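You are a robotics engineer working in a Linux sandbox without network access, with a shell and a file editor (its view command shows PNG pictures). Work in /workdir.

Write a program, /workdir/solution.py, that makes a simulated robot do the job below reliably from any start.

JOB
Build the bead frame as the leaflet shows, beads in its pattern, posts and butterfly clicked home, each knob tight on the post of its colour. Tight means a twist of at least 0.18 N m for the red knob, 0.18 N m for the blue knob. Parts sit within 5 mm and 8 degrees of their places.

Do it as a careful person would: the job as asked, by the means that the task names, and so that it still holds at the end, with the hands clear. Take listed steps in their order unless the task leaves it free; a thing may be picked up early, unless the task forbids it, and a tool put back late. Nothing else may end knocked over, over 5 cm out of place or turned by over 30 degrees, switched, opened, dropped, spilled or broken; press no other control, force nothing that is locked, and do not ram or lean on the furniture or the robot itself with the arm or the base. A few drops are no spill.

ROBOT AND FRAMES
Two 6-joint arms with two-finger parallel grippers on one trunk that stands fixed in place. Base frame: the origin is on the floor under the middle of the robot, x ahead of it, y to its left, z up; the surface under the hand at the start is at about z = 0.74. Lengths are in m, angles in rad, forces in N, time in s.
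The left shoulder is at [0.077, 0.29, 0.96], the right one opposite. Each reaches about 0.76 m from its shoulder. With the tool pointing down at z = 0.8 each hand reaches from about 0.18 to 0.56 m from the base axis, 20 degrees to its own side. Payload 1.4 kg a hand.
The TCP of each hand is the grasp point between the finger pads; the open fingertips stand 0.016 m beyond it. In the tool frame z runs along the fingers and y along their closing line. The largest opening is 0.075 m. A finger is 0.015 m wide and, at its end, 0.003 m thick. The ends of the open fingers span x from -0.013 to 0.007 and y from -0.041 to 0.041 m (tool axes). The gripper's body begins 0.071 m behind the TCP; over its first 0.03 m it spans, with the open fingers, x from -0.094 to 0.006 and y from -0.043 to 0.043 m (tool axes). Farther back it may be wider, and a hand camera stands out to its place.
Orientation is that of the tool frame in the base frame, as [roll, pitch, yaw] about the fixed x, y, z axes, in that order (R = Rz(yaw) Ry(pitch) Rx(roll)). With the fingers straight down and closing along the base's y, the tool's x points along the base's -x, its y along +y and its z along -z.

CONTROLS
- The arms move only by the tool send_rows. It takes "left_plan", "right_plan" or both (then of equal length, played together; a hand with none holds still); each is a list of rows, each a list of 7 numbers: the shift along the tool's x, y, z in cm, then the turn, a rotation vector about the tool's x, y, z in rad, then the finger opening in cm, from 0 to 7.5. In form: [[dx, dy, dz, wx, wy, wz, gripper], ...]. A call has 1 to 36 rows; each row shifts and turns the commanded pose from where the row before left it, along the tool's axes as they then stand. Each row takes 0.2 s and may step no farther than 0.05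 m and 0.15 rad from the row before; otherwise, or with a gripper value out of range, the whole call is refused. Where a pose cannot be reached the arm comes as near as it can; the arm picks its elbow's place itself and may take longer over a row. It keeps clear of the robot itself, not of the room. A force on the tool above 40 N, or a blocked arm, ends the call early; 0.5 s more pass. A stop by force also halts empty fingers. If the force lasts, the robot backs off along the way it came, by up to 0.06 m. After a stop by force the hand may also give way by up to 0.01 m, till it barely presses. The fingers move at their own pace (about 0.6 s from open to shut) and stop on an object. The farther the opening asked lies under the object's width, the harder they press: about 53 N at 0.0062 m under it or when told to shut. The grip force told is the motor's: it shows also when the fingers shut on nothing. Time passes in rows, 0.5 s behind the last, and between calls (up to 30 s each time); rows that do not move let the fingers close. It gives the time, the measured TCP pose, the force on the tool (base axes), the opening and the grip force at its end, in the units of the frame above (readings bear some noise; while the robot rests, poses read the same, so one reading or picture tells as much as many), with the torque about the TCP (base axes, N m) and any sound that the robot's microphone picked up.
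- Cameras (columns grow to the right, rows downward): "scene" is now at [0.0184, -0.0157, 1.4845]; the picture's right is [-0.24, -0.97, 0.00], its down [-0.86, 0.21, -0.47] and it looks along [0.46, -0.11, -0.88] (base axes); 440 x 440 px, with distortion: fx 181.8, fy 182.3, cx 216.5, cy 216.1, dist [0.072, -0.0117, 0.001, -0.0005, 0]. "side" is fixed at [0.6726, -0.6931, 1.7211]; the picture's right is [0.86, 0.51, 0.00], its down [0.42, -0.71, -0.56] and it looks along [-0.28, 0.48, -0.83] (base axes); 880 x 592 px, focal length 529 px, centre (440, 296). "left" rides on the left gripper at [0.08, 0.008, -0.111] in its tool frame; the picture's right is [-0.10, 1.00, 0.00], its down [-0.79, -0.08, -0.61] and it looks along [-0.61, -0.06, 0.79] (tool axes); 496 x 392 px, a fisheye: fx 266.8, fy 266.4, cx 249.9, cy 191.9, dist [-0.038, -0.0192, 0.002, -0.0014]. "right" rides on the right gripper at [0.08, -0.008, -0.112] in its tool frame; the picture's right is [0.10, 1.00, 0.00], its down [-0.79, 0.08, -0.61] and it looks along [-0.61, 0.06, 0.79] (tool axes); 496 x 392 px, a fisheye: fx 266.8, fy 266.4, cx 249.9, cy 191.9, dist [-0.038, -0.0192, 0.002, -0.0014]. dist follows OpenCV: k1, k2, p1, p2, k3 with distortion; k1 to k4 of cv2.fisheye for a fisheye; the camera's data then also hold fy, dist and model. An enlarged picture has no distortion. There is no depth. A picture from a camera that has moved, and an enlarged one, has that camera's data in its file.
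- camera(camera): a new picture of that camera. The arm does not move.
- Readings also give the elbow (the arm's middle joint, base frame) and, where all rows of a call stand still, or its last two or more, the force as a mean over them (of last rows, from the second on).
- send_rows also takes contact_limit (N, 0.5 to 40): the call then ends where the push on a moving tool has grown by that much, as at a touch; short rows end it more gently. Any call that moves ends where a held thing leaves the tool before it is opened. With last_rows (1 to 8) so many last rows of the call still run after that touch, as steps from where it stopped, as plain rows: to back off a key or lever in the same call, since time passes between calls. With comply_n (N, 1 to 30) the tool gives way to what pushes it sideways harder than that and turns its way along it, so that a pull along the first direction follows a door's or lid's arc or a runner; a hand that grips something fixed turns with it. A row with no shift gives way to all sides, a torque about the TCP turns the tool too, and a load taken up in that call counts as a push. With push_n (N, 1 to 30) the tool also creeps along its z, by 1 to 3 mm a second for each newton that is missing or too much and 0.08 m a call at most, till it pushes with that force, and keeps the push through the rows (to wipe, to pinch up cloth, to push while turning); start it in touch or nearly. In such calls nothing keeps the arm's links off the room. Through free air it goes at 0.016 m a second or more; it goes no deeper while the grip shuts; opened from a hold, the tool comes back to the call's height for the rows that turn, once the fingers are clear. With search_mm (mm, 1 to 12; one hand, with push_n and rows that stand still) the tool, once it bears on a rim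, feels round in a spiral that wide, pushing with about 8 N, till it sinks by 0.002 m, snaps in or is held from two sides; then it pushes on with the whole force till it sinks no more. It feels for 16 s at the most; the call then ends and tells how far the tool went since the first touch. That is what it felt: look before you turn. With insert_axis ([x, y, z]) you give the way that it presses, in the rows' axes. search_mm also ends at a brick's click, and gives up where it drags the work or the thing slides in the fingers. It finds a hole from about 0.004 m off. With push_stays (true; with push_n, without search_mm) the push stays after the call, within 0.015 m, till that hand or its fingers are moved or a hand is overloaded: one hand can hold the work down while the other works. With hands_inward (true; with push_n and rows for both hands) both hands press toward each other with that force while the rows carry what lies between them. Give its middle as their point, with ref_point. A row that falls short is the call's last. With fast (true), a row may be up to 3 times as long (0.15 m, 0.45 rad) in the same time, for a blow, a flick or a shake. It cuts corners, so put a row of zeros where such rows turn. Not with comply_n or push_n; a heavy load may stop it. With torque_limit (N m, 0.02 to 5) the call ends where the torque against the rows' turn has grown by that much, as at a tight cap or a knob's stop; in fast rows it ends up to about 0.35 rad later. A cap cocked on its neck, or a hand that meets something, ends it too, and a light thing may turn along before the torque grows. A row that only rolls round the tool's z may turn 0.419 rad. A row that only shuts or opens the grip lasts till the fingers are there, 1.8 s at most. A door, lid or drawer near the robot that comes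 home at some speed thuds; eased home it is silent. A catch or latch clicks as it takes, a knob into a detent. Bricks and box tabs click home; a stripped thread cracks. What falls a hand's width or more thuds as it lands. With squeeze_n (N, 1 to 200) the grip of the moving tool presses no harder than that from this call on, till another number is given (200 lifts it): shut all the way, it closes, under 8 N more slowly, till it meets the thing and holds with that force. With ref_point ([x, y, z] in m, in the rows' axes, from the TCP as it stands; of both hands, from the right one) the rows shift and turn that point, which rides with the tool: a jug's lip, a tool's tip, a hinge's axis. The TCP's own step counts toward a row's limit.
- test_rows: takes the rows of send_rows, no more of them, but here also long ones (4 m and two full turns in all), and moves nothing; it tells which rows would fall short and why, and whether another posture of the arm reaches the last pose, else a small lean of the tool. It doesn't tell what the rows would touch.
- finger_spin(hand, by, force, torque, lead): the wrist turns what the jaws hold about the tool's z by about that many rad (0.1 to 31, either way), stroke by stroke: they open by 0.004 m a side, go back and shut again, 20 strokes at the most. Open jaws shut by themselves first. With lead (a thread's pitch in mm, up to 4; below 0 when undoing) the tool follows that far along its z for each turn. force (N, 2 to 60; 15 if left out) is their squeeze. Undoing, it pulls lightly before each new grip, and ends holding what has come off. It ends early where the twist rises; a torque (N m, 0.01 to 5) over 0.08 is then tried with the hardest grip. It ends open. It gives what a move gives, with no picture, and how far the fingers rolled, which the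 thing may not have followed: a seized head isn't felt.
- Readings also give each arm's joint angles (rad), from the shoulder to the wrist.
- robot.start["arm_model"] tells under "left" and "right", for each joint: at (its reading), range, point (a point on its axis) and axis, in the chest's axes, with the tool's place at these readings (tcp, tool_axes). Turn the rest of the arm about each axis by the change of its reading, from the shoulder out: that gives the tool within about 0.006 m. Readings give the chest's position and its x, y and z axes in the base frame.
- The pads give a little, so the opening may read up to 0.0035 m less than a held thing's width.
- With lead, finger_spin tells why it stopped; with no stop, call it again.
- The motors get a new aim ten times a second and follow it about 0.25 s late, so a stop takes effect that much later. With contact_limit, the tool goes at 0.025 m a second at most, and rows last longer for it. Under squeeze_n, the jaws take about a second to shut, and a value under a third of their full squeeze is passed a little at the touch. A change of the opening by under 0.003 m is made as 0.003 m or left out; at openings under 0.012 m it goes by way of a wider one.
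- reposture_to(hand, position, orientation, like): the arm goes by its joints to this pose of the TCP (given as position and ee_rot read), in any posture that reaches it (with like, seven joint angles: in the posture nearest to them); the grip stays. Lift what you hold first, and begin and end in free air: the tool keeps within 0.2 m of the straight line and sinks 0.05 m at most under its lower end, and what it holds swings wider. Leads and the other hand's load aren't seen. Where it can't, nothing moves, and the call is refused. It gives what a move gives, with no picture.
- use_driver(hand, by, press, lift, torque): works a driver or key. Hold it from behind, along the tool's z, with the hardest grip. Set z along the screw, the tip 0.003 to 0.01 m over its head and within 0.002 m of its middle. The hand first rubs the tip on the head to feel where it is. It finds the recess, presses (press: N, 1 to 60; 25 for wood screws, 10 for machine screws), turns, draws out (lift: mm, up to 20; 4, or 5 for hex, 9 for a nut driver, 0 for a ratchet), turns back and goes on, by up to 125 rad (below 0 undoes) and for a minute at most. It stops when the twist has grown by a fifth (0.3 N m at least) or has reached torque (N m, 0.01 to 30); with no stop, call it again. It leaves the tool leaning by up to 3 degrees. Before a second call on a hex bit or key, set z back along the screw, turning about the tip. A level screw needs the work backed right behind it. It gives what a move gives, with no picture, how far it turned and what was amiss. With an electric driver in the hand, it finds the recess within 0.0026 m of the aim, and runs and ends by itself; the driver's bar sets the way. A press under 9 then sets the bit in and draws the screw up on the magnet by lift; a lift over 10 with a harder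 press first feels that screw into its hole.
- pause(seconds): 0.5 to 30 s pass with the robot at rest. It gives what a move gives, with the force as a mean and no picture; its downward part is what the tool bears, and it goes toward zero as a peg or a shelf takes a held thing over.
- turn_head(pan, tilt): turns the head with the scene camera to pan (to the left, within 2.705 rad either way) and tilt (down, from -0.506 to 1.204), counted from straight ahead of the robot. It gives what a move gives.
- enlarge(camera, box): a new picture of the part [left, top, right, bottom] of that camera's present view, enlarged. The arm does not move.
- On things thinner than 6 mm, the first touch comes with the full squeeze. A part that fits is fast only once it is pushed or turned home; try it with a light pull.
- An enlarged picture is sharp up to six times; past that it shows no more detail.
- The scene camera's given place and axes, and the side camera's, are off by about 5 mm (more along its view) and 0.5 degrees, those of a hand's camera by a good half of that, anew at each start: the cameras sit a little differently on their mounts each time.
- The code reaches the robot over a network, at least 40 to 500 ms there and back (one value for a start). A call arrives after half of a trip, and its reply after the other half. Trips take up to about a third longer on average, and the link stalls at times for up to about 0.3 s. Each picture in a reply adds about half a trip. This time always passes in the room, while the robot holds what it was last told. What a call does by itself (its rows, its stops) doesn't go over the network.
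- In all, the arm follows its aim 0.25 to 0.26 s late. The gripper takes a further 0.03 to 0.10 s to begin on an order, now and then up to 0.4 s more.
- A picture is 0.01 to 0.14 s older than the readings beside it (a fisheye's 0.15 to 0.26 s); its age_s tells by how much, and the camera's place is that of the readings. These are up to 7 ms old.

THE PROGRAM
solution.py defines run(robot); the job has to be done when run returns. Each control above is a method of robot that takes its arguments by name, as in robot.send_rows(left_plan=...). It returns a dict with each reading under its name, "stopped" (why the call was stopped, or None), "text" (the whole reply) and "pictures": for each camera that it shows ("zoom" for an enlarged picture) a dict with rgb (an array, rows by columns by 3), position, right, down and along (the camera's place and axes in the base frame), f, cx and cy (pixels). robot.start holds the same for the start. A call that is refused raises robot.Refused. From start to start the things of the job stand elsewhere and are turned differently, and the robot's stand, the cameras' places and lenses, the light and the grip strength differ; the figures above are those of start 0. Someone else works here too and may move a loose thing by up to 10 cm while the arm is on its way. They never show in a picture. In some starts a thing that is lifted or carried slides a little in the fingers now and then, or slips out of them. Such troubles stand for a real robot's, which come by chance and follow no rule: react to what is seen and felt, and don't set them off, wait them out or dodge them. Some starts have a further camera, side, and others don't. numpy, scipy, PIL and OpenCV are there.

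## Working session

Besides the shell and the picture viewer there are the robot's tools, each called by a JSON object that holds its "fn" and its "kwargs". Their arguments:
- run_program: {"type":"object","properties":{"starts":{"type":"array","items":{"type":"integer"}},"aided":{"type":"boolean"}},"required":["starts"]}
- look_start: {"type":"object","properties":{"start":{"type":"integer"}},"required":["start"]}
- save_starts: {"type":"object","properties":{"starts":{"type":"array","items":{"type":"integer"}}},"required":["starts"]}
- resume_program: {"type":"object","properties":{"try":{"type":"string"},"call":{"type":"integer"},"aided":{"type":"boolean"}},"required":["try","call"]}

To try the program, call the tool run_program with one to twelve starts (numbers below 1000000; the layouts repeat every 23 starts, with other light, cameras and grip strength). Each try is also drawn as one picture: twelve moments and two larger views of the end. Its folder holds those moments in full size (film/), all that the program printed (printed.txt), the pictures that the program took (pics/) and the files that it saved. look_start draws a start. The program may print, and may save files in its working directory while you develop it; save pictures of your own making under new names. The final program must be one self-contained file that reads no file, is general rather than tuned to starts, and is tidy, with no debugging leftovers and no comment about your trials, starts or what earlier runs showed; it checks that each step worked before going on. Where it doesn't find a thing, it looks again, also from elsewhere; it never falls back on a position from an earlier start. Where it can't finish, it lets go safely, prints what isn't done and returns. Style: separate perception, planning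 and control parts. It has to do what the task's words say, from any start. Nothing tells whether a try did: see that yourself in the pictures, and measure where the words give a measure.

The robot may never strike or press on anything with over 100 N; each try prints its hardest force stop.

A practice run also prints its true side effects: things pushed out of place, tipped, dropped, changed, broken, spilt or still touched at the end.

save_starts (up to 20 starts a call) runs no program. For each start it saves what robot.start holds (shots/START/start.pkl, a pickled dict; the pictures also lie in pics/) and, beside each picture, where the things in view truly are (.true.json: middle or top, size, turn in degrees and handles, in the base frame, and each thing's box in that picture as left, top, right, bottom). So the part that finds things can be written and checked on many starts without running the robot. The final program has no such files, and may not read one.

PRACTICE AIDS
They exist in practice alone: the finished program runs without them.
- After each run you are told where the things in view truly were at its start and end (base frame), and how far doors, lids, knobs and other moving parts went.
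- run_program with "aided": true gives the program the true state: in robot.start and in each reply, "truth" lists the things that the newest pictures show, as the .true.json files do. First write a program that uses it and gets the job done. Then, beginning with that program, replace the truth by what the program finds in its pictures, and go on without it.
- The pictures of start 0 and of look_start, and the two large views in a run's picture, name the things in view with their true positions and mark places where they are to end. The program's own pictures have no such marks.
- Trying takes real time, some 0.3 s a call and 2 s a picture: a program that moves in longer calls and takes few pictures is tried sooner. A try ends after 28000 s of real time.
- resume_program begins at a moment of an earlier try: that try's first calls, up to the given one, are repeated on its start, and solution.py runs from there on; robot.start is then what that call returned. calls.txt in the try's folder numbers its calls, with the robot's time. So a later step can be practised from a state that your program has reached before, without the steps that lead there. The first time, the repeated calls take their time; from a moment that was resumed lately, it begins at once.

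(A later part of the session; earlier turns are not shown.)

```bash
cd /workdir && wc -l src/*.py dev/*.py && cat build.sh
```

```text
   138 src/a_geometry.py
   133 src/b_parts.py
   117 src/c_robot.py
   340 src/d_vision.py
   235 src/e_survey.py
   390 src/f_planning.py
   165 src/g_control.py
   103 src/h_job.py
    97 dev/base0.py
    42 dev/dry.py
    22 dev/exp1.py
    11 dev/geo.py
    53 dev/hooks.py
    20 dev/kin.py
    18 dev/mont.py
    23 dev/mosaic.py
    24 dev/off.py
    17 dev/rect.py
    19 dev/scenes.py
  1635 dev/sol.py
    40 dev/t.py
    27 dev/t2.py
    17 dev/t3.py
    25 dev/t4.py
    11 dev/t5.py
    15 dev/t6.py
    75 dev/vis0.py
  3812 total
#!/bin/bash
# ./build.sh [extra dev file]: joins src/*.py into solution.py (and dev/sol.py for offline tests)
cd /workdir
python3 - "$@" <<'PY'
import sys,glob
s='\n\n'.join(open(f).read().rstrip('\n')+'\n' for f in sorted(glob.glob('src/*.py')))
open('dev/sol.py','w').write(s)
if sys.argv[1:]!=['-n']:
    for f in sys.argv[1:]: s+='\n\n'+open(f).read()
    open('solution.py','w').write(s)
PY
```

```bash
cd /workdir && cat src/a_geometry.py src/b_parts.py
```

```text
"""Builds the bead frame with a two-armed robot.

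The file has these parts: geometry, the shapes of the parts, the model of the robot,
perception, planning, control, and the job itself.
"""
import functools
import itertools

import cv2
import numpy as np
from scipy.optimize import least_squares
from scipy.sparse.csgraph import dijkstra
from scipy.spatial import ConvexHull
from scipy.spatial.transform import Rotation

# ======================================================================================
# Geometry. A pose is a 4 x 4 matrix; lengths are in metres and angles in radians.
# ======================================================================================

TABLE = 0.74
X, Y, Z = np.eye(3)
DEG = np.pi / 180


def frame(position=(0, 0, 0), axes=np.eye(3)):
    pose = np.eye(4)
    pose[:3, :3] = axes
    pose[:3, 3] = position
    return pose


def shift(x=0.0, y=0.0, z=0.0):
    return frame((x, y, z))


def turn(vector):
    return frame(axes=cv2.Rodrigues(np.asarray(vector, float))[0])


def flat(x, y, yaw, z=TABLE):
    """An upright pose."""
    return shift(x, y, z) @ turn(Z * yaw)


def inverse(pose):
    return frame(-pose[:3, :3].T @ pose[:3, 3], pose[:3, :3].T)


def apply(pose, points):
    return points @ np.swapaxes(pose[..., :3, :3], -1, -2) + (
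        pose[:3, 3] if pose.ndim == 2 else pose[..., None, :3, 3])


def rotation_vector(axes):
    return Rotation.from_matrix(axes).as_rotvec()


def nudged(pose, step):
    """The pose shifted by step[:3] and turned about its origin by step[3:], in outer axes."""
    return frame(pose[:3, 3] + step[:3], turn(step[3:])[:3, :3] @ pose[:3, :3])


def difference(pose, origin):
    """The step that nudges origin to pose."""
    return np.r_[pose[:3, 3] - origin[:3, 3], rotation_vector(pose[:3, :3] @ origin[:3, :3].T)]


def gap(a, b):
    """The distance and the angle between two poses."""
    step = difference(a, b)
    return np.linalg.norm(step[:3]), np.linalg.norm(step[3:])


def between(a, b, count):
    """Evenly spaced poses after a, ending at b."""
    step = difference(b, a)
    return np.array([nudged(a, step * (i + 1) / count) for i in range(count)])


def unit(vector):
    return vector / np.linalg.norm(vector, axis=-1, keepdims=True)


def heading(pose):
    return np.arctan2(pose[1, 0], pose[0, 0])


def lean(pose):
    return np.arccos(np.clip(pose[2, 2], -1, 1))


FACETS = unit(np.array([d for d in itertools.product((1, 0, -1), repeat=3) if d > (0, 0, 0)], float))


class Solid:
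    """A convex body: exact corners for outlines, and 26 bounding planes for distances and rays."""

    def __init__(self, corners, colour=None):
        self.corners = np.asarray(corners, float)
        self.colour = colour
        reach = self.corners @ FACETS.T
        self.low, self.high = reach.min(0), reach.max(0)
        self.bounds = np.array(list(itertools.product(*zip(self.corners.min(0), self.corners.max(0)))))

    def distance(self, points):
        reach = points @ FACETS.T
        return np.maximum(reach - self.high, self.low - reach).max(-1)

    def hides(self, eye, points, grow):
        start, run = FACETS @ eye, (points - eye) @ FACETS.T + 1e-12
        a, b = (self.low - grow - start) / run, (self.high + grow - start) / run
        enter, leave = np.minimum(a, b).max(1), np.maximum(a, b).min(1)
        return (enter < leave) & (enter < 1) & (leave > 0)


def block(centre, size, colour=None, rounding=0.0):
    signs = np.array(list(itertools.product((-1, 1), repeat=3)))
    bulge = rounding * FACETS[(FACETS >= 0).all(1)] if rounding else np.zeros((1, 3))
    return Solid(np.vstack([centre + s * (np.array(size) / 2 - rounding + bulge) for s in signs]), colour)


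def turned(profile, colour=None, centre=(0, 0, 0), sides=40):
    """A body of revolution about z; the profile lists (radius, height)."""
    angles = np.arange(sides) * 2 * np.pi / sides
    rings = [np.c_[r * np.cos(angles), r * np.sin(angles), np.full(sides, z)] for r, z in profile]
    return Solid(np.vstack(rings) + centre, colour)


def skin(solids, spacing):
    """Points on the surface of the solids, about one for each cell of the given size."""
    points = [solid.corners for solid in solids]
    for solid in solids:
        for triangle in solid.corners[ConvexHull(solid.corners).simplices]:
            n = int(1.5 * np.linalg.norm(triangle - np.roll(triangle, 1, 0), axis=1).max() / spacing) + 1
            i, j = np.triu_indices(n + 1)
            points.append(np.c_[i, j - i, n - j] / n @ triangle)
    points = np.vstack(points)
    return points[np.unique(np.round(points / spacing), axis=0, return_index=True)[1]]
# ======================================================================================
# The parts. Each has its origin at the middle of its foot, z up, x along its length.
# ======================================================================================

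ROD_PLACES = (-0.064, 0.0, 0.064)       # along the base, from its red end
POST_PLACES = {"red": -0.135, "blue": 0.135}
BASE_TOP, BEAD_HEIGHT, ROD_LENGTH, ROD_DEPTH = 0.044, 0.035, 0.162, 0.024
TENON, POST_TOP, STUD_TOP, RAIL_HEIGHT, KNOB_HEIGHT, PEG = 0.022, 0.149, 0.189, 0.028, 0.021, 0.014
STAND_TOP = 0.030
STAND_DEPTH = {"rod": 0.024, "red post": TENON, "blue post": TENON, "butterfly": PEG}
BEAD_COLOURS = {"ball": "red", "cube": "yellow", "drum": "green"}


class Shape:
    """What is known about one kind of part.

    holes: (centre, outward axis, radius) of the dark openings.
    pinches: (point, closing axis, width, cost) of the ways to hold it.
    order: how many equal places it has in a full turn about z; two_ended: alike upside down.
    rests: the turns under which it lies still on the table.
    """

    def __init__(self, solids, holes=(), pinches=(), order=1, two_ended=False, rests=((0, 0, 0),)):
        self.solids, self.holes, self.pinches, self.order = solids, holes, pinches, order
        self.corners = np.vstack([solid.corners for solid in solids])
        self.centre = (self.corners.min(0) + self.corners.max(0)) / 2
        self.radius = np.linalg.norm(self.corners - self.centre, axis=1).max()
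        self.skin = skin(solids, 0.008) if pinches else None
        flips = [np.eye(4)] + [shift(z=2 * self.centre[2]) @ turn(X * np.pi)] * two_ended
        self.twins = np.array([flip @ turn(Z * 2 * np.pi * i / order) for flip in flips for i in range(order)])
        self.rests = []
        for vector in rests:
            pose = turn(np.array(vector) * DEG) @ frame(-self.centre)
            self.rests.append(shift(z=-apply(pose, self.corners)[:, 2].min()) @ pose)


def across(count, height, width, cost=0.0):
    """Pinches through the z axis, evenly spread over a half turn."""
    return [(Z * height, np.array([np.cos(a), np.sin(a), 0]), width, cost) for a in np.arange(count) * np.pi / count]


def along_bar(places, height, width):
    return [(np.array([x, 0, height]), Y, width, 12 * abs(x)) for x in places]


def bead_shape(solid, width, order):
    bore = [(Z * BEAD_HEIGHT, Z, 0.0065), (Z * 0, -Z, 0.0065)]
    pinches = across(min(order // 2, 12), BEAD_HEIGHT / 2, width) + across(min(order // 2, 12), 0.025, width, 1.0)
    pinches += [(np.array([0, 0, BEAD_HEIGHT / 2]), Z, BEAD_HEIGHT, 3.0)]
    return Shape([solid], bore, pinches, order, True, [(0, 0, 0), (0, 90, 0)])


def post_shape(colour):
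    solids = [block(Z * (TENON + POST_TOP) / 2, (0.026, 0.026, POST_TOP - TENON), colour, 0.003),
              block(Z * TENON / 2, (0.018, 0.018, TENON)),
              turned([(0.004, POST_TOP), (0.004, STUD_TOP)], sides=12)]
    pinches = across(2, 0.136, 0.026) + across(2, 0.120, 0.026, 0.3) + across(2, 0.095, 0.026, 0.6)
    return Shape(solids, (), pinches, 4, rests=[(0, 90, 0)])


def knob_shape(colour):
    solid = turned([(0.0165, 0.006), (0.0172, 0.009), (0.0172, 0.018), (0.0150, KNOB_HEIGHT)], colour)
    hub = turned([(0.010, 0), (0.010, 0.006)], colour, sides=20)
    return Shape([solid, hub], [(Z * 0, -Z, 0.004)], across(12, 0.015, 0.034), 24,
                 rests=[(0, 0, 0), (180, 0, 0), (0, 90, 0)])


def butterfly_shape():
    def wing(outline, side):
        return Solid([(side * x, y, PEG + z) for x, z in outline for y in (-0.007, 0.007)], "purple")
    upper = [(0.005, 0.022), (0.024, 0.024), (0.031, 0.032), (0.0325, 0.039), (0.030, 0.046), (0.022, 0.048), (0.005, 0.036)]
    lower = [(0.005, 0.024), (0.022, 0.022), (0.026, 0.012), (0.023, 0.003), (0.016, 0.002), (0.005, 0.012)]
    solids = [wing(outline, side) for outline in (upper, lower) for side in (-1, 1)]
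    solids += [block(Z * (PEG + 0.018), (0.010, 0.014, 0.036)), block(Z * PEG / 2, (0.014, 0.008, PEG))]
    pinches = [(Z * (PEG + 0.028), Y, 0.014, 0.0), (Z * (PEG + 0.039), X, 0.065, 1.0)]
    return Shape(solids, (), pinches, 2, rests=[(90, 0, 0)])


def make_shapes():
    ball = [(np.sqrt(0.0215 ** 2 - z * z), z + BEAD_HEIGHT / 2) for z in 0.0215 * np.sin(np.linspace(-0.951, 0.951, 13))]
    drum = [(0.019, 0), (0.021, 0.002), (0.021, 0.033), (0.019, BEAD_HEIGHT)]
    rod = [(0.004, 0), (0.005, 0.001), (0.005, ROD_LENGTH - 0.001), (0.004, ROD_LENGTH)]
    feet = [block((x, 0, 0.006), (0.048, 0.15, 0.012), colour, 0.0035) for colour, x in POST_PLACES.items()]
    rail_holes = [(np.array([x, 0, RAIL_HEIGHT]), Z, 0.004) for x in (-0.135, 0, 0.135)]
    shapes = {
        "base": Shape([block(Z * 0.028, (0.34, 0.05, 0.032), "wood")] + feet,
                      pinches=along_bar((0, -0.03, 0.03, -0.06, 0.06), 0.033, 0.05)),
        "stand": Shape([block(Z * STAND_TOP / 2, (0.21, 0.06, STAND_TOP), "wood")],
                       pinches=along_bar((0, -0.03, 0.03), 0.021, 0.06), order=2),
        "rail": Shape([block(Z * RAIL_HEIGHT / 2, (0.316, 0.04, RAIL_HEIGHT), "wood")], rail_holes,
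                      along_bar((0, -0.03, 0.03, -0.06, 0.06), 0.019, 0.04), 2,
                      rests=[(0, 0, 0), (90, 0, 0), (180, 0, 0)]),
        "rod": Shape([turned(rod, "wood", sides=24)], (),
                     [pinch for z, cost in ((0.112, 0), (0.081, 0.3), (0.05, 0)) for pinch in across(12, z, 0.010, cost)],
                     24, True, [(0, 90, 0)]),
        "ball": bead_shape(turned(ball, "red"), 0.043, 24),
        "drum": bead_shape(turned(drum, "green"), 0.042, 24),
        "cube": bead_shape(block(Z * BEAD_HEIGHT / 2, (BEAD_HEIGHT,) * 3, "yellow", 0.003), BEAD_HEIGHT, 4),
        "butterfly": butterfly_shape(),
    }
    for colour in POST_PLACES:
        shapes[colour + " post"] = post_shape(colour)
        shapes[colour + " knob"] = knob_shape(colour)
    return shapes


SHAPES = make_shapes()
KIT = {"base": 1, "rail": 1, "stand": 2, "red post": 1, "blue post": 1, "butterfly": 1, "rod": 3,
       "cube": 3, "drum": 3, "ball": 3, "red knob": 1, "blue knob": 1}

SHEET = (0.420, 0.297)                   # the leaflet leans back on a prop; x points into it
SHEET_POSE = shift(z=0.005) @ turn(Y * 30 * DEG)
SHAPES["leaflet"] = Shape([Solid([(x, y * SHEET[0] / 2, z) for x, z in ((0, 0), (0, 0.005), (0.149, 0.263), (0.19, 0))
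                                  for y in (-1, 1)])])


class Thing:
    """A part on the table, in a hand, or built in (then seat is its pose on the base)."""

    def __init__(self, kind, pose):
        self.kind, self.shape, self.pose, self.seat = kind, SHAPES[kind], pose, None
        self.merit = 1.0

    @property
    def centre(self):
        return apply(self.pose, self.shape.centre)

    def bodies(self):
        return [(self.pose, solid) for solid in self.shape.solids]


def bodies_of(things):
    return [body for thing in things for body in thing.bodies()]
```

```bash
cd /workdir && cat src/c_robot.py src/g_control.py src/h_job.py
```

```text
# ======================================================================================
# The model of the robot.
# ======================================================================================

SIDES = {"left": -1, "right": 1}
DOWN = np.diag([-1.0, 1.0, -1.0])
UPPER_ARM, FOREARM, WRIST_DROP = 0.264, np.array([0.245, 0, 0.06]), 0.074
WRIST_TO_TCP = np.array([0.044, 0, 0.1663])
JOINT_RANGE = np.array([[-1.7, 1.7], [-0.6, 2.059], [0.30, 2.6], [-1.536, 1.536], [0.035, 3.107], [-2.059, 2.059]])
PARKED = np.array([-1.6, -0.1, 1.75, 1.4, 1.57, 0.0])
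WIDEST = 0.075


def shoulder(hand):
    return np.array([0.06, -0.3 * SIDES[hand], 0.96])


def spins(axis, angles):
    """Rotation matrices about the x, y or z axis (0, 1, 2) for an array of angles."""
    i, j = (axis + 1) % 3, (axis + 2) % 3
    axes = np.zeros(np.shape(angles) + (3, 3))
    axes[..., axis, axis] = 1
    axes[..., i, i] = axes[..., j, j] = np.cos(angles)
    axes[..., j, i] = np.sin(angles)
    axes[..., i, j] = -np.sin(angles)
    return axes


def forward(hand, joints):
    """Tool poses for joint angles, and the places of the shoulder, elbow, forearm's end and wrist."""
    side, q = SIDES[hand], np.moveaxis(np.asarray(joints, float), -1, 0)
    plane = spins(2, side * q[0])
    root = shoulder(hand) + 0.02 * plane[..., 0]
    elbow = root + UPPER_ARM * (plane @ spins(1, q[1]))[..., 2]
    end = elbow + plane @ spins(1, q[1] + q[2] - np.pi / 2) @ FOREARM
    link = plane @ spins(1, q[1] + q[2] + q[3] - np.pi)
    wrist = end - WRIST_DROP * link[..., 2]
    tool = np.zeros(q.shape[1:] + (4, 4))
    tool[..., :3, :3] = link @ spins(0, side * (np.pi / 2 - q[4])) @ spins(2, -side * q[5]) @ DOWN
    tool[..., :3, 3] = wrist + tool[..., :3, :3] @ WRIST_TO_TCP
    tool[..., 3, 3] = 1
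    return tool, (root, elbow, end, wrist)


def solve_joints(hand, tools):
    """Joint angles for tool poses; out of reach, the elbow comes out straight and so out of range."""
    side = SIDES[hand]
    wrist = tools[..., :3, 3] - tools[..., :3, :3] @ WRIST_TO_TCP - shoulder(hand)
    azimuth = np.arctan2(wrist[..., 1], wrist[..., 0])
    m = spins(2, -azimuth) @ tools[..., :3, :3] @ DOWN
    pitch = np.arctan2(m[..., 0, 2], m[..., 2, 2])
    roll = -np.arcsin(np.clip(m[..., 1, 2], -1, 1))
    yaw = np.arctan2(m[..., 1, 0], m[..., 1, 1])
    out = np.hypot(wrist[..., 0], wrist[..., 1]) - 0.02 + WRIST_DROP * np.sin(pitch)
    up = wrist[..., 2] + WRIST_DROP * np.cos(pitch)
    length = np.linalg.norm(FOREARM)
    bend = np.arccos(np.clip((out ** 2 + up ** 2 - UPPER_ARM ** 2 - length ** 2) / (2 * UPPER_ARM * length), -1, 1))
    lift = np.arctan2(out, up) - np.arctan2(length * np.sin(bend), UPPER_ARM + length * np.cos(bend))
    elbow = bend + np.arctan2(FOREARM[2], FOREARM[0])
    return np.stack([side * azimuth, lift, elbow, pitch + np.pi - lift - elbow, np.pi / 2 - side * roll, -side * yaw], -1)


def gravity_torques(hand, joints):
    """Rough torques of the arm's own weight about the three pitch joints, which bend under them."""
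    tool, (root, elbow, end, wrist) = forward(hand, joints)
    outward = spins(2, SIDES[hand] * np.asarray(joints)[..., 0])[..., 0]
    masses = [(1.2, (root + elbow) / 2), (1.0, (elbow + end) / 2), (0.45, (end + wrist) / 2),
              (1.05, wrist + 0.05 * tool[..., :3, 2])]
    return np.stack([sum(9.81 * mass * ((place - pivot) * outward).sum(-1) for mass, place in masses[i:])
                     for i, pivot in enumerate((root, elbow, end))], -1)


class ArmModel:
    """How the true arm differs from its readings: joint offsets, bending, and the camera's mount."""

    EXPECTED = np.r_[np.zeros(6), 0.002, 0.003, 0.005, np.zeros(6)]
    DOUBT = np.r_[[0.03] * 6, 0.001, 0.002, 0.004, [0.003] * 3, [0.005] * 3]

    def __init__(self, hand, mount):
        self.hand, self.given_mount, self.errors = hand, mount, self.EXPECTED.copy()

    def true_joints(self, read):
        joints = read + self.errors[:6]
        joints[..., 1:4] += self.errors[6:9] * gravity_torques(self.hand, read)
        return joints

    def read_joints(self, true):
        guess = true - self.errors[:6]
        return guess + true - self.true_joints(guess)

    @property
    def mount(self):
        return nudged(self.given_mount, self.errors[9:])


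FINGER = [(0.006, 0.016, 0.003), (-0.008, 0.016, 0.003), (0.006, -0.008, 0.006), (-0.028, -0.008, 0.006),
          (0.006, -0.035, 0.017), (-0.050, -0.035, 0.017), (0.006, -0.052, 0.029), (-0.075, -0.052, 0.029),
          (0.006, -0.066, 0.029), (-0.094, -0.066, 0.029), (-0.094, -0.060, 0.029)]      # x, z, thickness
PALM = [block((-0.044, 0, -0.076), (0.100, 0.090, 0.028)),
        turned([(0.031, -0.17), (0.031, -0.09)], centre=(-0.044, 0, 0), sides=12)]


def gripper_solids(hand, opening):
    """The fingers, palm, motor and camera in the tool frame."""
    fingers = []
    for side in (-1, 1):
        for part in (FINGER[:4], FINGER[2:]):
            fingers.append(Solid([(x, side * (opening / 2 + y), z) for x, z, thickness in part for y in (0, thickness)]))
    y = -0.008 * SIDES[hand]
    return fingers + PALM + [block((0.03, y / 2, -0.115), (0.09, 0.014, 0.010)), block((0.086, y, -0.116), (0.028, 0.024, 0.028))]


def trunk_bodies(hand):
    """The platform, the head's pole and this arm's own root."""
    solids = [block((0.03, 0, 0.86), (0.24, 0.85, 0.07)), block((-0.02, 0, 1.2), (0.08, 0.08, 0.7)),
              block(shoulder(hand), (0.10, 0.10, 0.14))]
    return [(np.eye(4), solid) for solid in solids]
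# ======================================================================================
# Control: the arms and the cameras.
# ======================================================================================

class Trouble(Exception):
    """A step went wrong in a way that a new look may mend."""


def read_pose(reply, hand):
    return frame(reply[hand + "_position"], Rotation.from_euler("xyz", reply[hand + "_ee_rot"]).as_matrix())


class Arm:
    """One arm. Its methods take true poses; the commands are given in terms of the readings."""

    def __init__(self, robot, hand):
        self.robot, self.hand = robot, hand
        self.note(robot.start)
        self.model = ArmModel(hand, inverse(self.reading) @ given_pose(robot.start["pictures"][hand]))
        self.command, self.trim = self.reading, np.zeros(6)
        self.opening, self.load = WIDEST, None

    def note(self, reply):
        self.reading, self.width = read_pose(reply, self.hand), reply[self.hand + "_width"]

    @property
    def joints(self):
        return self.model.true_joints(solve_joints(self.hand, self.reading))

    @property
    def pose(self):
        return forward(self.hand, self.joints)[0]

    @property
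    def parked(self):
        return np.abs(self.joints - PARKED).max() < 0.15

    def as_read(self, joints):
        return forward(self.hand, self.model.read_joints(joints))[0]

    def rows_to(self, commands):
        rows = []
        for command in commands:
            step = inverse(self.command) @ command
            rows.append([float(v) for v in (*step[:3, 3] * 100, *rotation_vector(step[:3, :3]), self.opening * 100)])
            self.command = command
        return rows

    def finish(self, reply, astray=False):
        """Takes in a reply; where the robot went its own way, later rows start from where it is."""
        self.note(reply)
        if astray or reply["stopped"]:
            self.command, self.trim = self.reading, np.zeros(6)
        if self.load and self.opening == 0 and self.width < self.load.width - 0.008:
            raise Trouble(f"the {self.load.thing.kind} has slipped out of the {self.hand} hand")
        return reply

    def send(self, commands, **options):
        for first in range(0, len(commands), 36):
            reply = self.robot.send_rows(**{self.hand + "_plan": self.rows_to(commands[first:first + 36])}, **options)
            self.finish(reply, astray="push_n" in options or gap(read_pose(reply, self.hand), self.command)[0] > 0.025)
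            if reply["stopped"]:
                break
        return reply

    def commands_along(self, route):
        """A command for each row of a move through postures, slowing down at each of them."""
        commands = []
        for a, b in zip(route, route[1:]):
            fine = np.linspace(0, 1, 40)
            tools = forward(self.hand, a + (b - a) * fine[:, None])[0]
            turns = np.linalg.norm(rotation_vector(np.swapaxes(tools[:-1, :3, :3], 1, 2) @ tools[1:, :3, :3]), axis=1)
            rows = np.maximum(np.linalg.norm(np.diff(tools[:, :3, 3], axis=0), axis=1) / 0.04, turns / 0.125)
            rows = np.r_[0, np.cumsum(np.maximum(rows, np.abs(b - a).max() / 39 / 0.2))] + 1e-9 * fine
            count = int(rows[-1] + 2.2)
            speeds = np.minimum(1, np.minimum(np.arange(count), np.arange(count)[::-1]) * 0.5 + 0.4)
            shares = np.interp(np.cumsum(speeds) / speeds.sum() * rows[-1], rows, fine)
            commands += list(self.as_read(a + (b - a) * shares[:, None]))
        return commands

    def follow(self, route):
        self.trim = np.zeros(6)
        reply = self.send(self.commands_along(route))
        if reply["stopped"] or gap(self.pose, forward(self.hand, route[-1])[0])[0] > 0.025:
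            raise Trouble(f"the {self.hand} arm was held up on its way ({reply['stopped']})")

    def glide(self, *poses, step=0.014, **options):
        """Moves in straight lines through the poses."""
        commands, last = [], self.command
        for pose in poses:
            joints = solve_joints(self.hand, pose)
            if slack(joints) < 0:
                raise Trouble(f"a pose is out of the {self.hand} arm's reach")
            command = nudged(self.as_read(joints), self.trim)
            distance, angle = gap(command, last)
            commands += list(between(last, command, int(max(distance / step, angle / 0.08)) + 1))
            last = command
        return self.send(commands, **options)

    def settle(self, pose, tolerance=0.0006):
        """Makes up for friction and load until the readings show the pose."""
        for _ in range(3):
            miss = difference(pose, self.pose)
            if np.linalg.norm(miss[:3]) < tolerance and np.linalg.norm(miss[3:]) < 12 * tolerance:
                return
            self.trim = np.clip(self.trim + 0.8 * miss, -np.repeat((0.012, 0.05), 3), np.repeat((0.012, 0.05), 3))
            self.glide(pose)

    def fingers(self, opening):
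        self.opening = opening
        return self.send([self.command])

    def press(self, force, search=None, rows=5):
        """Pushes straight down with this force, feeling round for a hole if search (mm) is given."""
        options = {"search_mm": search} if search else {}
        axis = [float(v) for v in -self.pose[2, :3]]
        return self.send([self.command] * rows, push_n=force, insert_axis=axis, **options)


class Load:
    """A thing in a hand: its pose in the tool frame, and its width between the pads."""

    def __init__(self, thing, pose, width):
        self.thing, self.pose, self.width = thing, pose, width


class Cameras:
    def __init__(self, robot, arms):
        self.robot, self.arms = robot, arms
        self.lenses = {name: robot.start["pictures"][name] for name in GREY_PATCH}
        self.gains = {name: white_balance(name, picture) for name, picture in self.lenses.items()}
        self.calibration = Calibration({hand: arm.model for hand, arm in arms.items()})
        self.head = given_pose(self.lenses["scene"])

    def turn_head(self, pan, tilt):
        self.robot.turn_head(pan=pan, tilt=tilt)
        self.head = given_pose(self.robot.camera(camera="scene")["pictures"]["scene"])

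    def pose(self, name):
        reading = self.head if name == "scene" else solve_joints(name, self.arms[name].reading)
        return self.calibration.camera_pose(name, reading)

    def look(self, name, points, pad=0.0):
        """An enlarged view of the points, with pad metres to spare around them."""
        lens, local = self.lenses[name], apply(inverse(self.pose(name)), points)
        size = np.array(lens["rgb"].shape[1::-1])
        pixels = np.clip(lens_pixels(lens, local), 0, size)
        half = np.ptp(pixels, axis=0).max() / 2 + pad * lens["f"] / np.linalg.norm(local, axis=1).mean()
        half = int(np.clip(half, size.max() / 12 + 1, size.min() / 2))
        middle = np.clip((pixels.min(0) + pixels.max(0)) / 2, half, size - half).astype(int)
        for _ in range(3):
            picture = self.robot.enlarge(camera=name, box=[int(v) for v in (*middle - half, *middle + half)])["pictures"]["zoom"]
            reading, blinds = given_pose(picture), []
            if name == "scene":
                break
            arm = self.arms[name]
            before, arm.reading = arm.reading, reading @ inverse(arm.model.given_mount)
            reading = solve_joints(name, arm.reading)
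            blinds = [(arm.pose, solid) for solid in gripper_solids(name, arm.width)]
            if gap(before, arm.reading)[0] < 0.0005:
                break
        view = View(picture["rgb"] * self.gains[name], picture["f"], (picture["cx"] - 0.5, picture["cy"] - 0.5),
                    self.calibration.camera_pose(name, reading), blinds)
        view.reading = reading
        return view
# ======================================================================================
# The job.
# ======================================================================================

def box_corners(low, high):
    return np.array(list(itertools.product(*zip(low, high))), float)


def corners_of(thing):
    return apply(thing.pose, np.vstack([solid.bounds for solid in thing.shape.solids]))


class Workshop:
    """What is where on the table, and the looks and moves that every step is made of."""

    def __init__(self, robot):
        self.robot = robot
        self.arms = {hand: Arm(robot, hand) for hand in SIDES}
        self.cameras = Cameras(robot, self.arms)
        self.things, self.table, self.base, self.pattern = [], None, None, None
        self.margin = 0.035

    def others(self, *things):
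        return [thing for thing in self.things if thing not in things]

    def loose(self, kind):
        return [thing for thing in self.things if thing.kind == kind and thing.seat is None]

    def room(self, arm):
        if arm.load:
            return Room(arm.hand, self.others(arm.load.thing), arm.width, (arm.load.thing, arm.load.pose), self.margin)
        return Room(arm.hand, self.things, max(arm.width, arm.opening), None, self.margin)

    # ---- moving ----

    def travel(self, arm, joints):
        for other in self.arms.values():
            if other is not arm:
                self.park(other)
        route = self.room(arm).path(arm.joints, joints)
        if route is None:
            raise Trouble(f"there is no clear way for the {arm.hand} arm")
        arm.follow(route)

    def park(self, arm):
        if not arm.parked:
            route = self.room(arm).path(arm.joints, PARKED)
            if route is None:
                raise Trouble(f"there is no clear way to park the {arm.hand} arm")
            arm.follow(route)

    def back_away(self, arm, least=0.01):
        way = self.room(arm).way_out(arm.pose, least)
        if way is not None:
            arm.glide(way)

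    # ---- looking ----

    def view_from_above(self):
        for arm in self.arms.values():
            self.park(arm)
        tiles = [box_corners((x, y, TABLE), (x + 0.42, y + 0.42, TABLE)) for x in (0.1, 0.5) for y in (-1.0, -0.6, -0.2, 0.2)]
        return top_view([self.cameras.look("scene", tile, 0.01) for tile in tiles])

    def read_leaflet(self):
        tiles = [box_corners((0.6, y, TABLE), (0.8, y + 0.6, TABLE + 0.3)) for y in (-0.75, -0.2)]
        axes = LOOKING_DOWN @ turn(X * 50 * DEG)[:3, :3]
        pose, _ = find_leaflet(stitch([self.cameras.look("scene", tile) for tile in tiles], axes, 600, (450, 220), (850, 420)))
        halves = [apply(pose @ SHEET_POSE, box_corners((0, y, 0), (0, y + SHEET[0] / 2, SHEET[1]))) for y in (-SHEET[0] / 2, 0)]
        views = [self.cameras.look("scene", half, 0.02) for half in halves]
        return read_pattern(stitch(views, axes, 1000, (750, 350), (1400, 700)), pose)

    def first_look(self):
        for arm in self.arms.values():
            arm.follow(np.array([arm.joints, np.r_[arm.joints[0], PARKED[1:]], PARKED]))
        self.cameras.turn_head(-0.15, 1.0)
        self.pattern, pose = self.read_leaflet()
        top = self.view_from_above()
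        self.table = find_table(top)
        self.things = find_kit(top, [Thing("leaflet", flat(*pose[:2, 3], heading(pose)))], self.table)
        self.base = self.loose("base")[0]

    def calibrate(self, count):
        """Shows the base to all cameras, to learn how the arms and the cameras truly stand."""
        base, calibration = self.base, self.cameras.calibration
        calibration.new_place(base.pose)
        others = bodies_of(self.others(base))
        for arm in self.arms.values():
            self.park(arm)
        view = self.cameras.look("scene", corners_of(base), 0.02)
        fit = fit_outline([view], base.shape.solids, base.pose, spread(base.pose, [0.01] * 3, [0.03] * 3), others)
        calibration.add("scene", view, fit)
        for arm in self.arms.values():
            todo = lookouts(self.room(arm), arm.model.mount, apply(base.pose, base.shape.skin[::25]), self.others(base), count)
            while todo:
                self.travel(arm, todo.pop(int(np.argmin([np.abs(joints - arm.joints).max() for joints in todo]))))
                view = self.cameras.look(arm.hand, corners_of(base), 0.04)
                doubt = spread(base.pose, [0.012] * 3, [0.05] * 3, pivot=view.eye)
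                start = rough_match(view, base.shape.solids, base.pose, doubt, others)
                fit = fit_outline([view], base.shape.solids, base.pose, doubt, others, 16.0, start)
                if fit.support > 0.5:
                    calibration.add(arm.hand, view, fit)
                    base.pose = calibration.solve()
```

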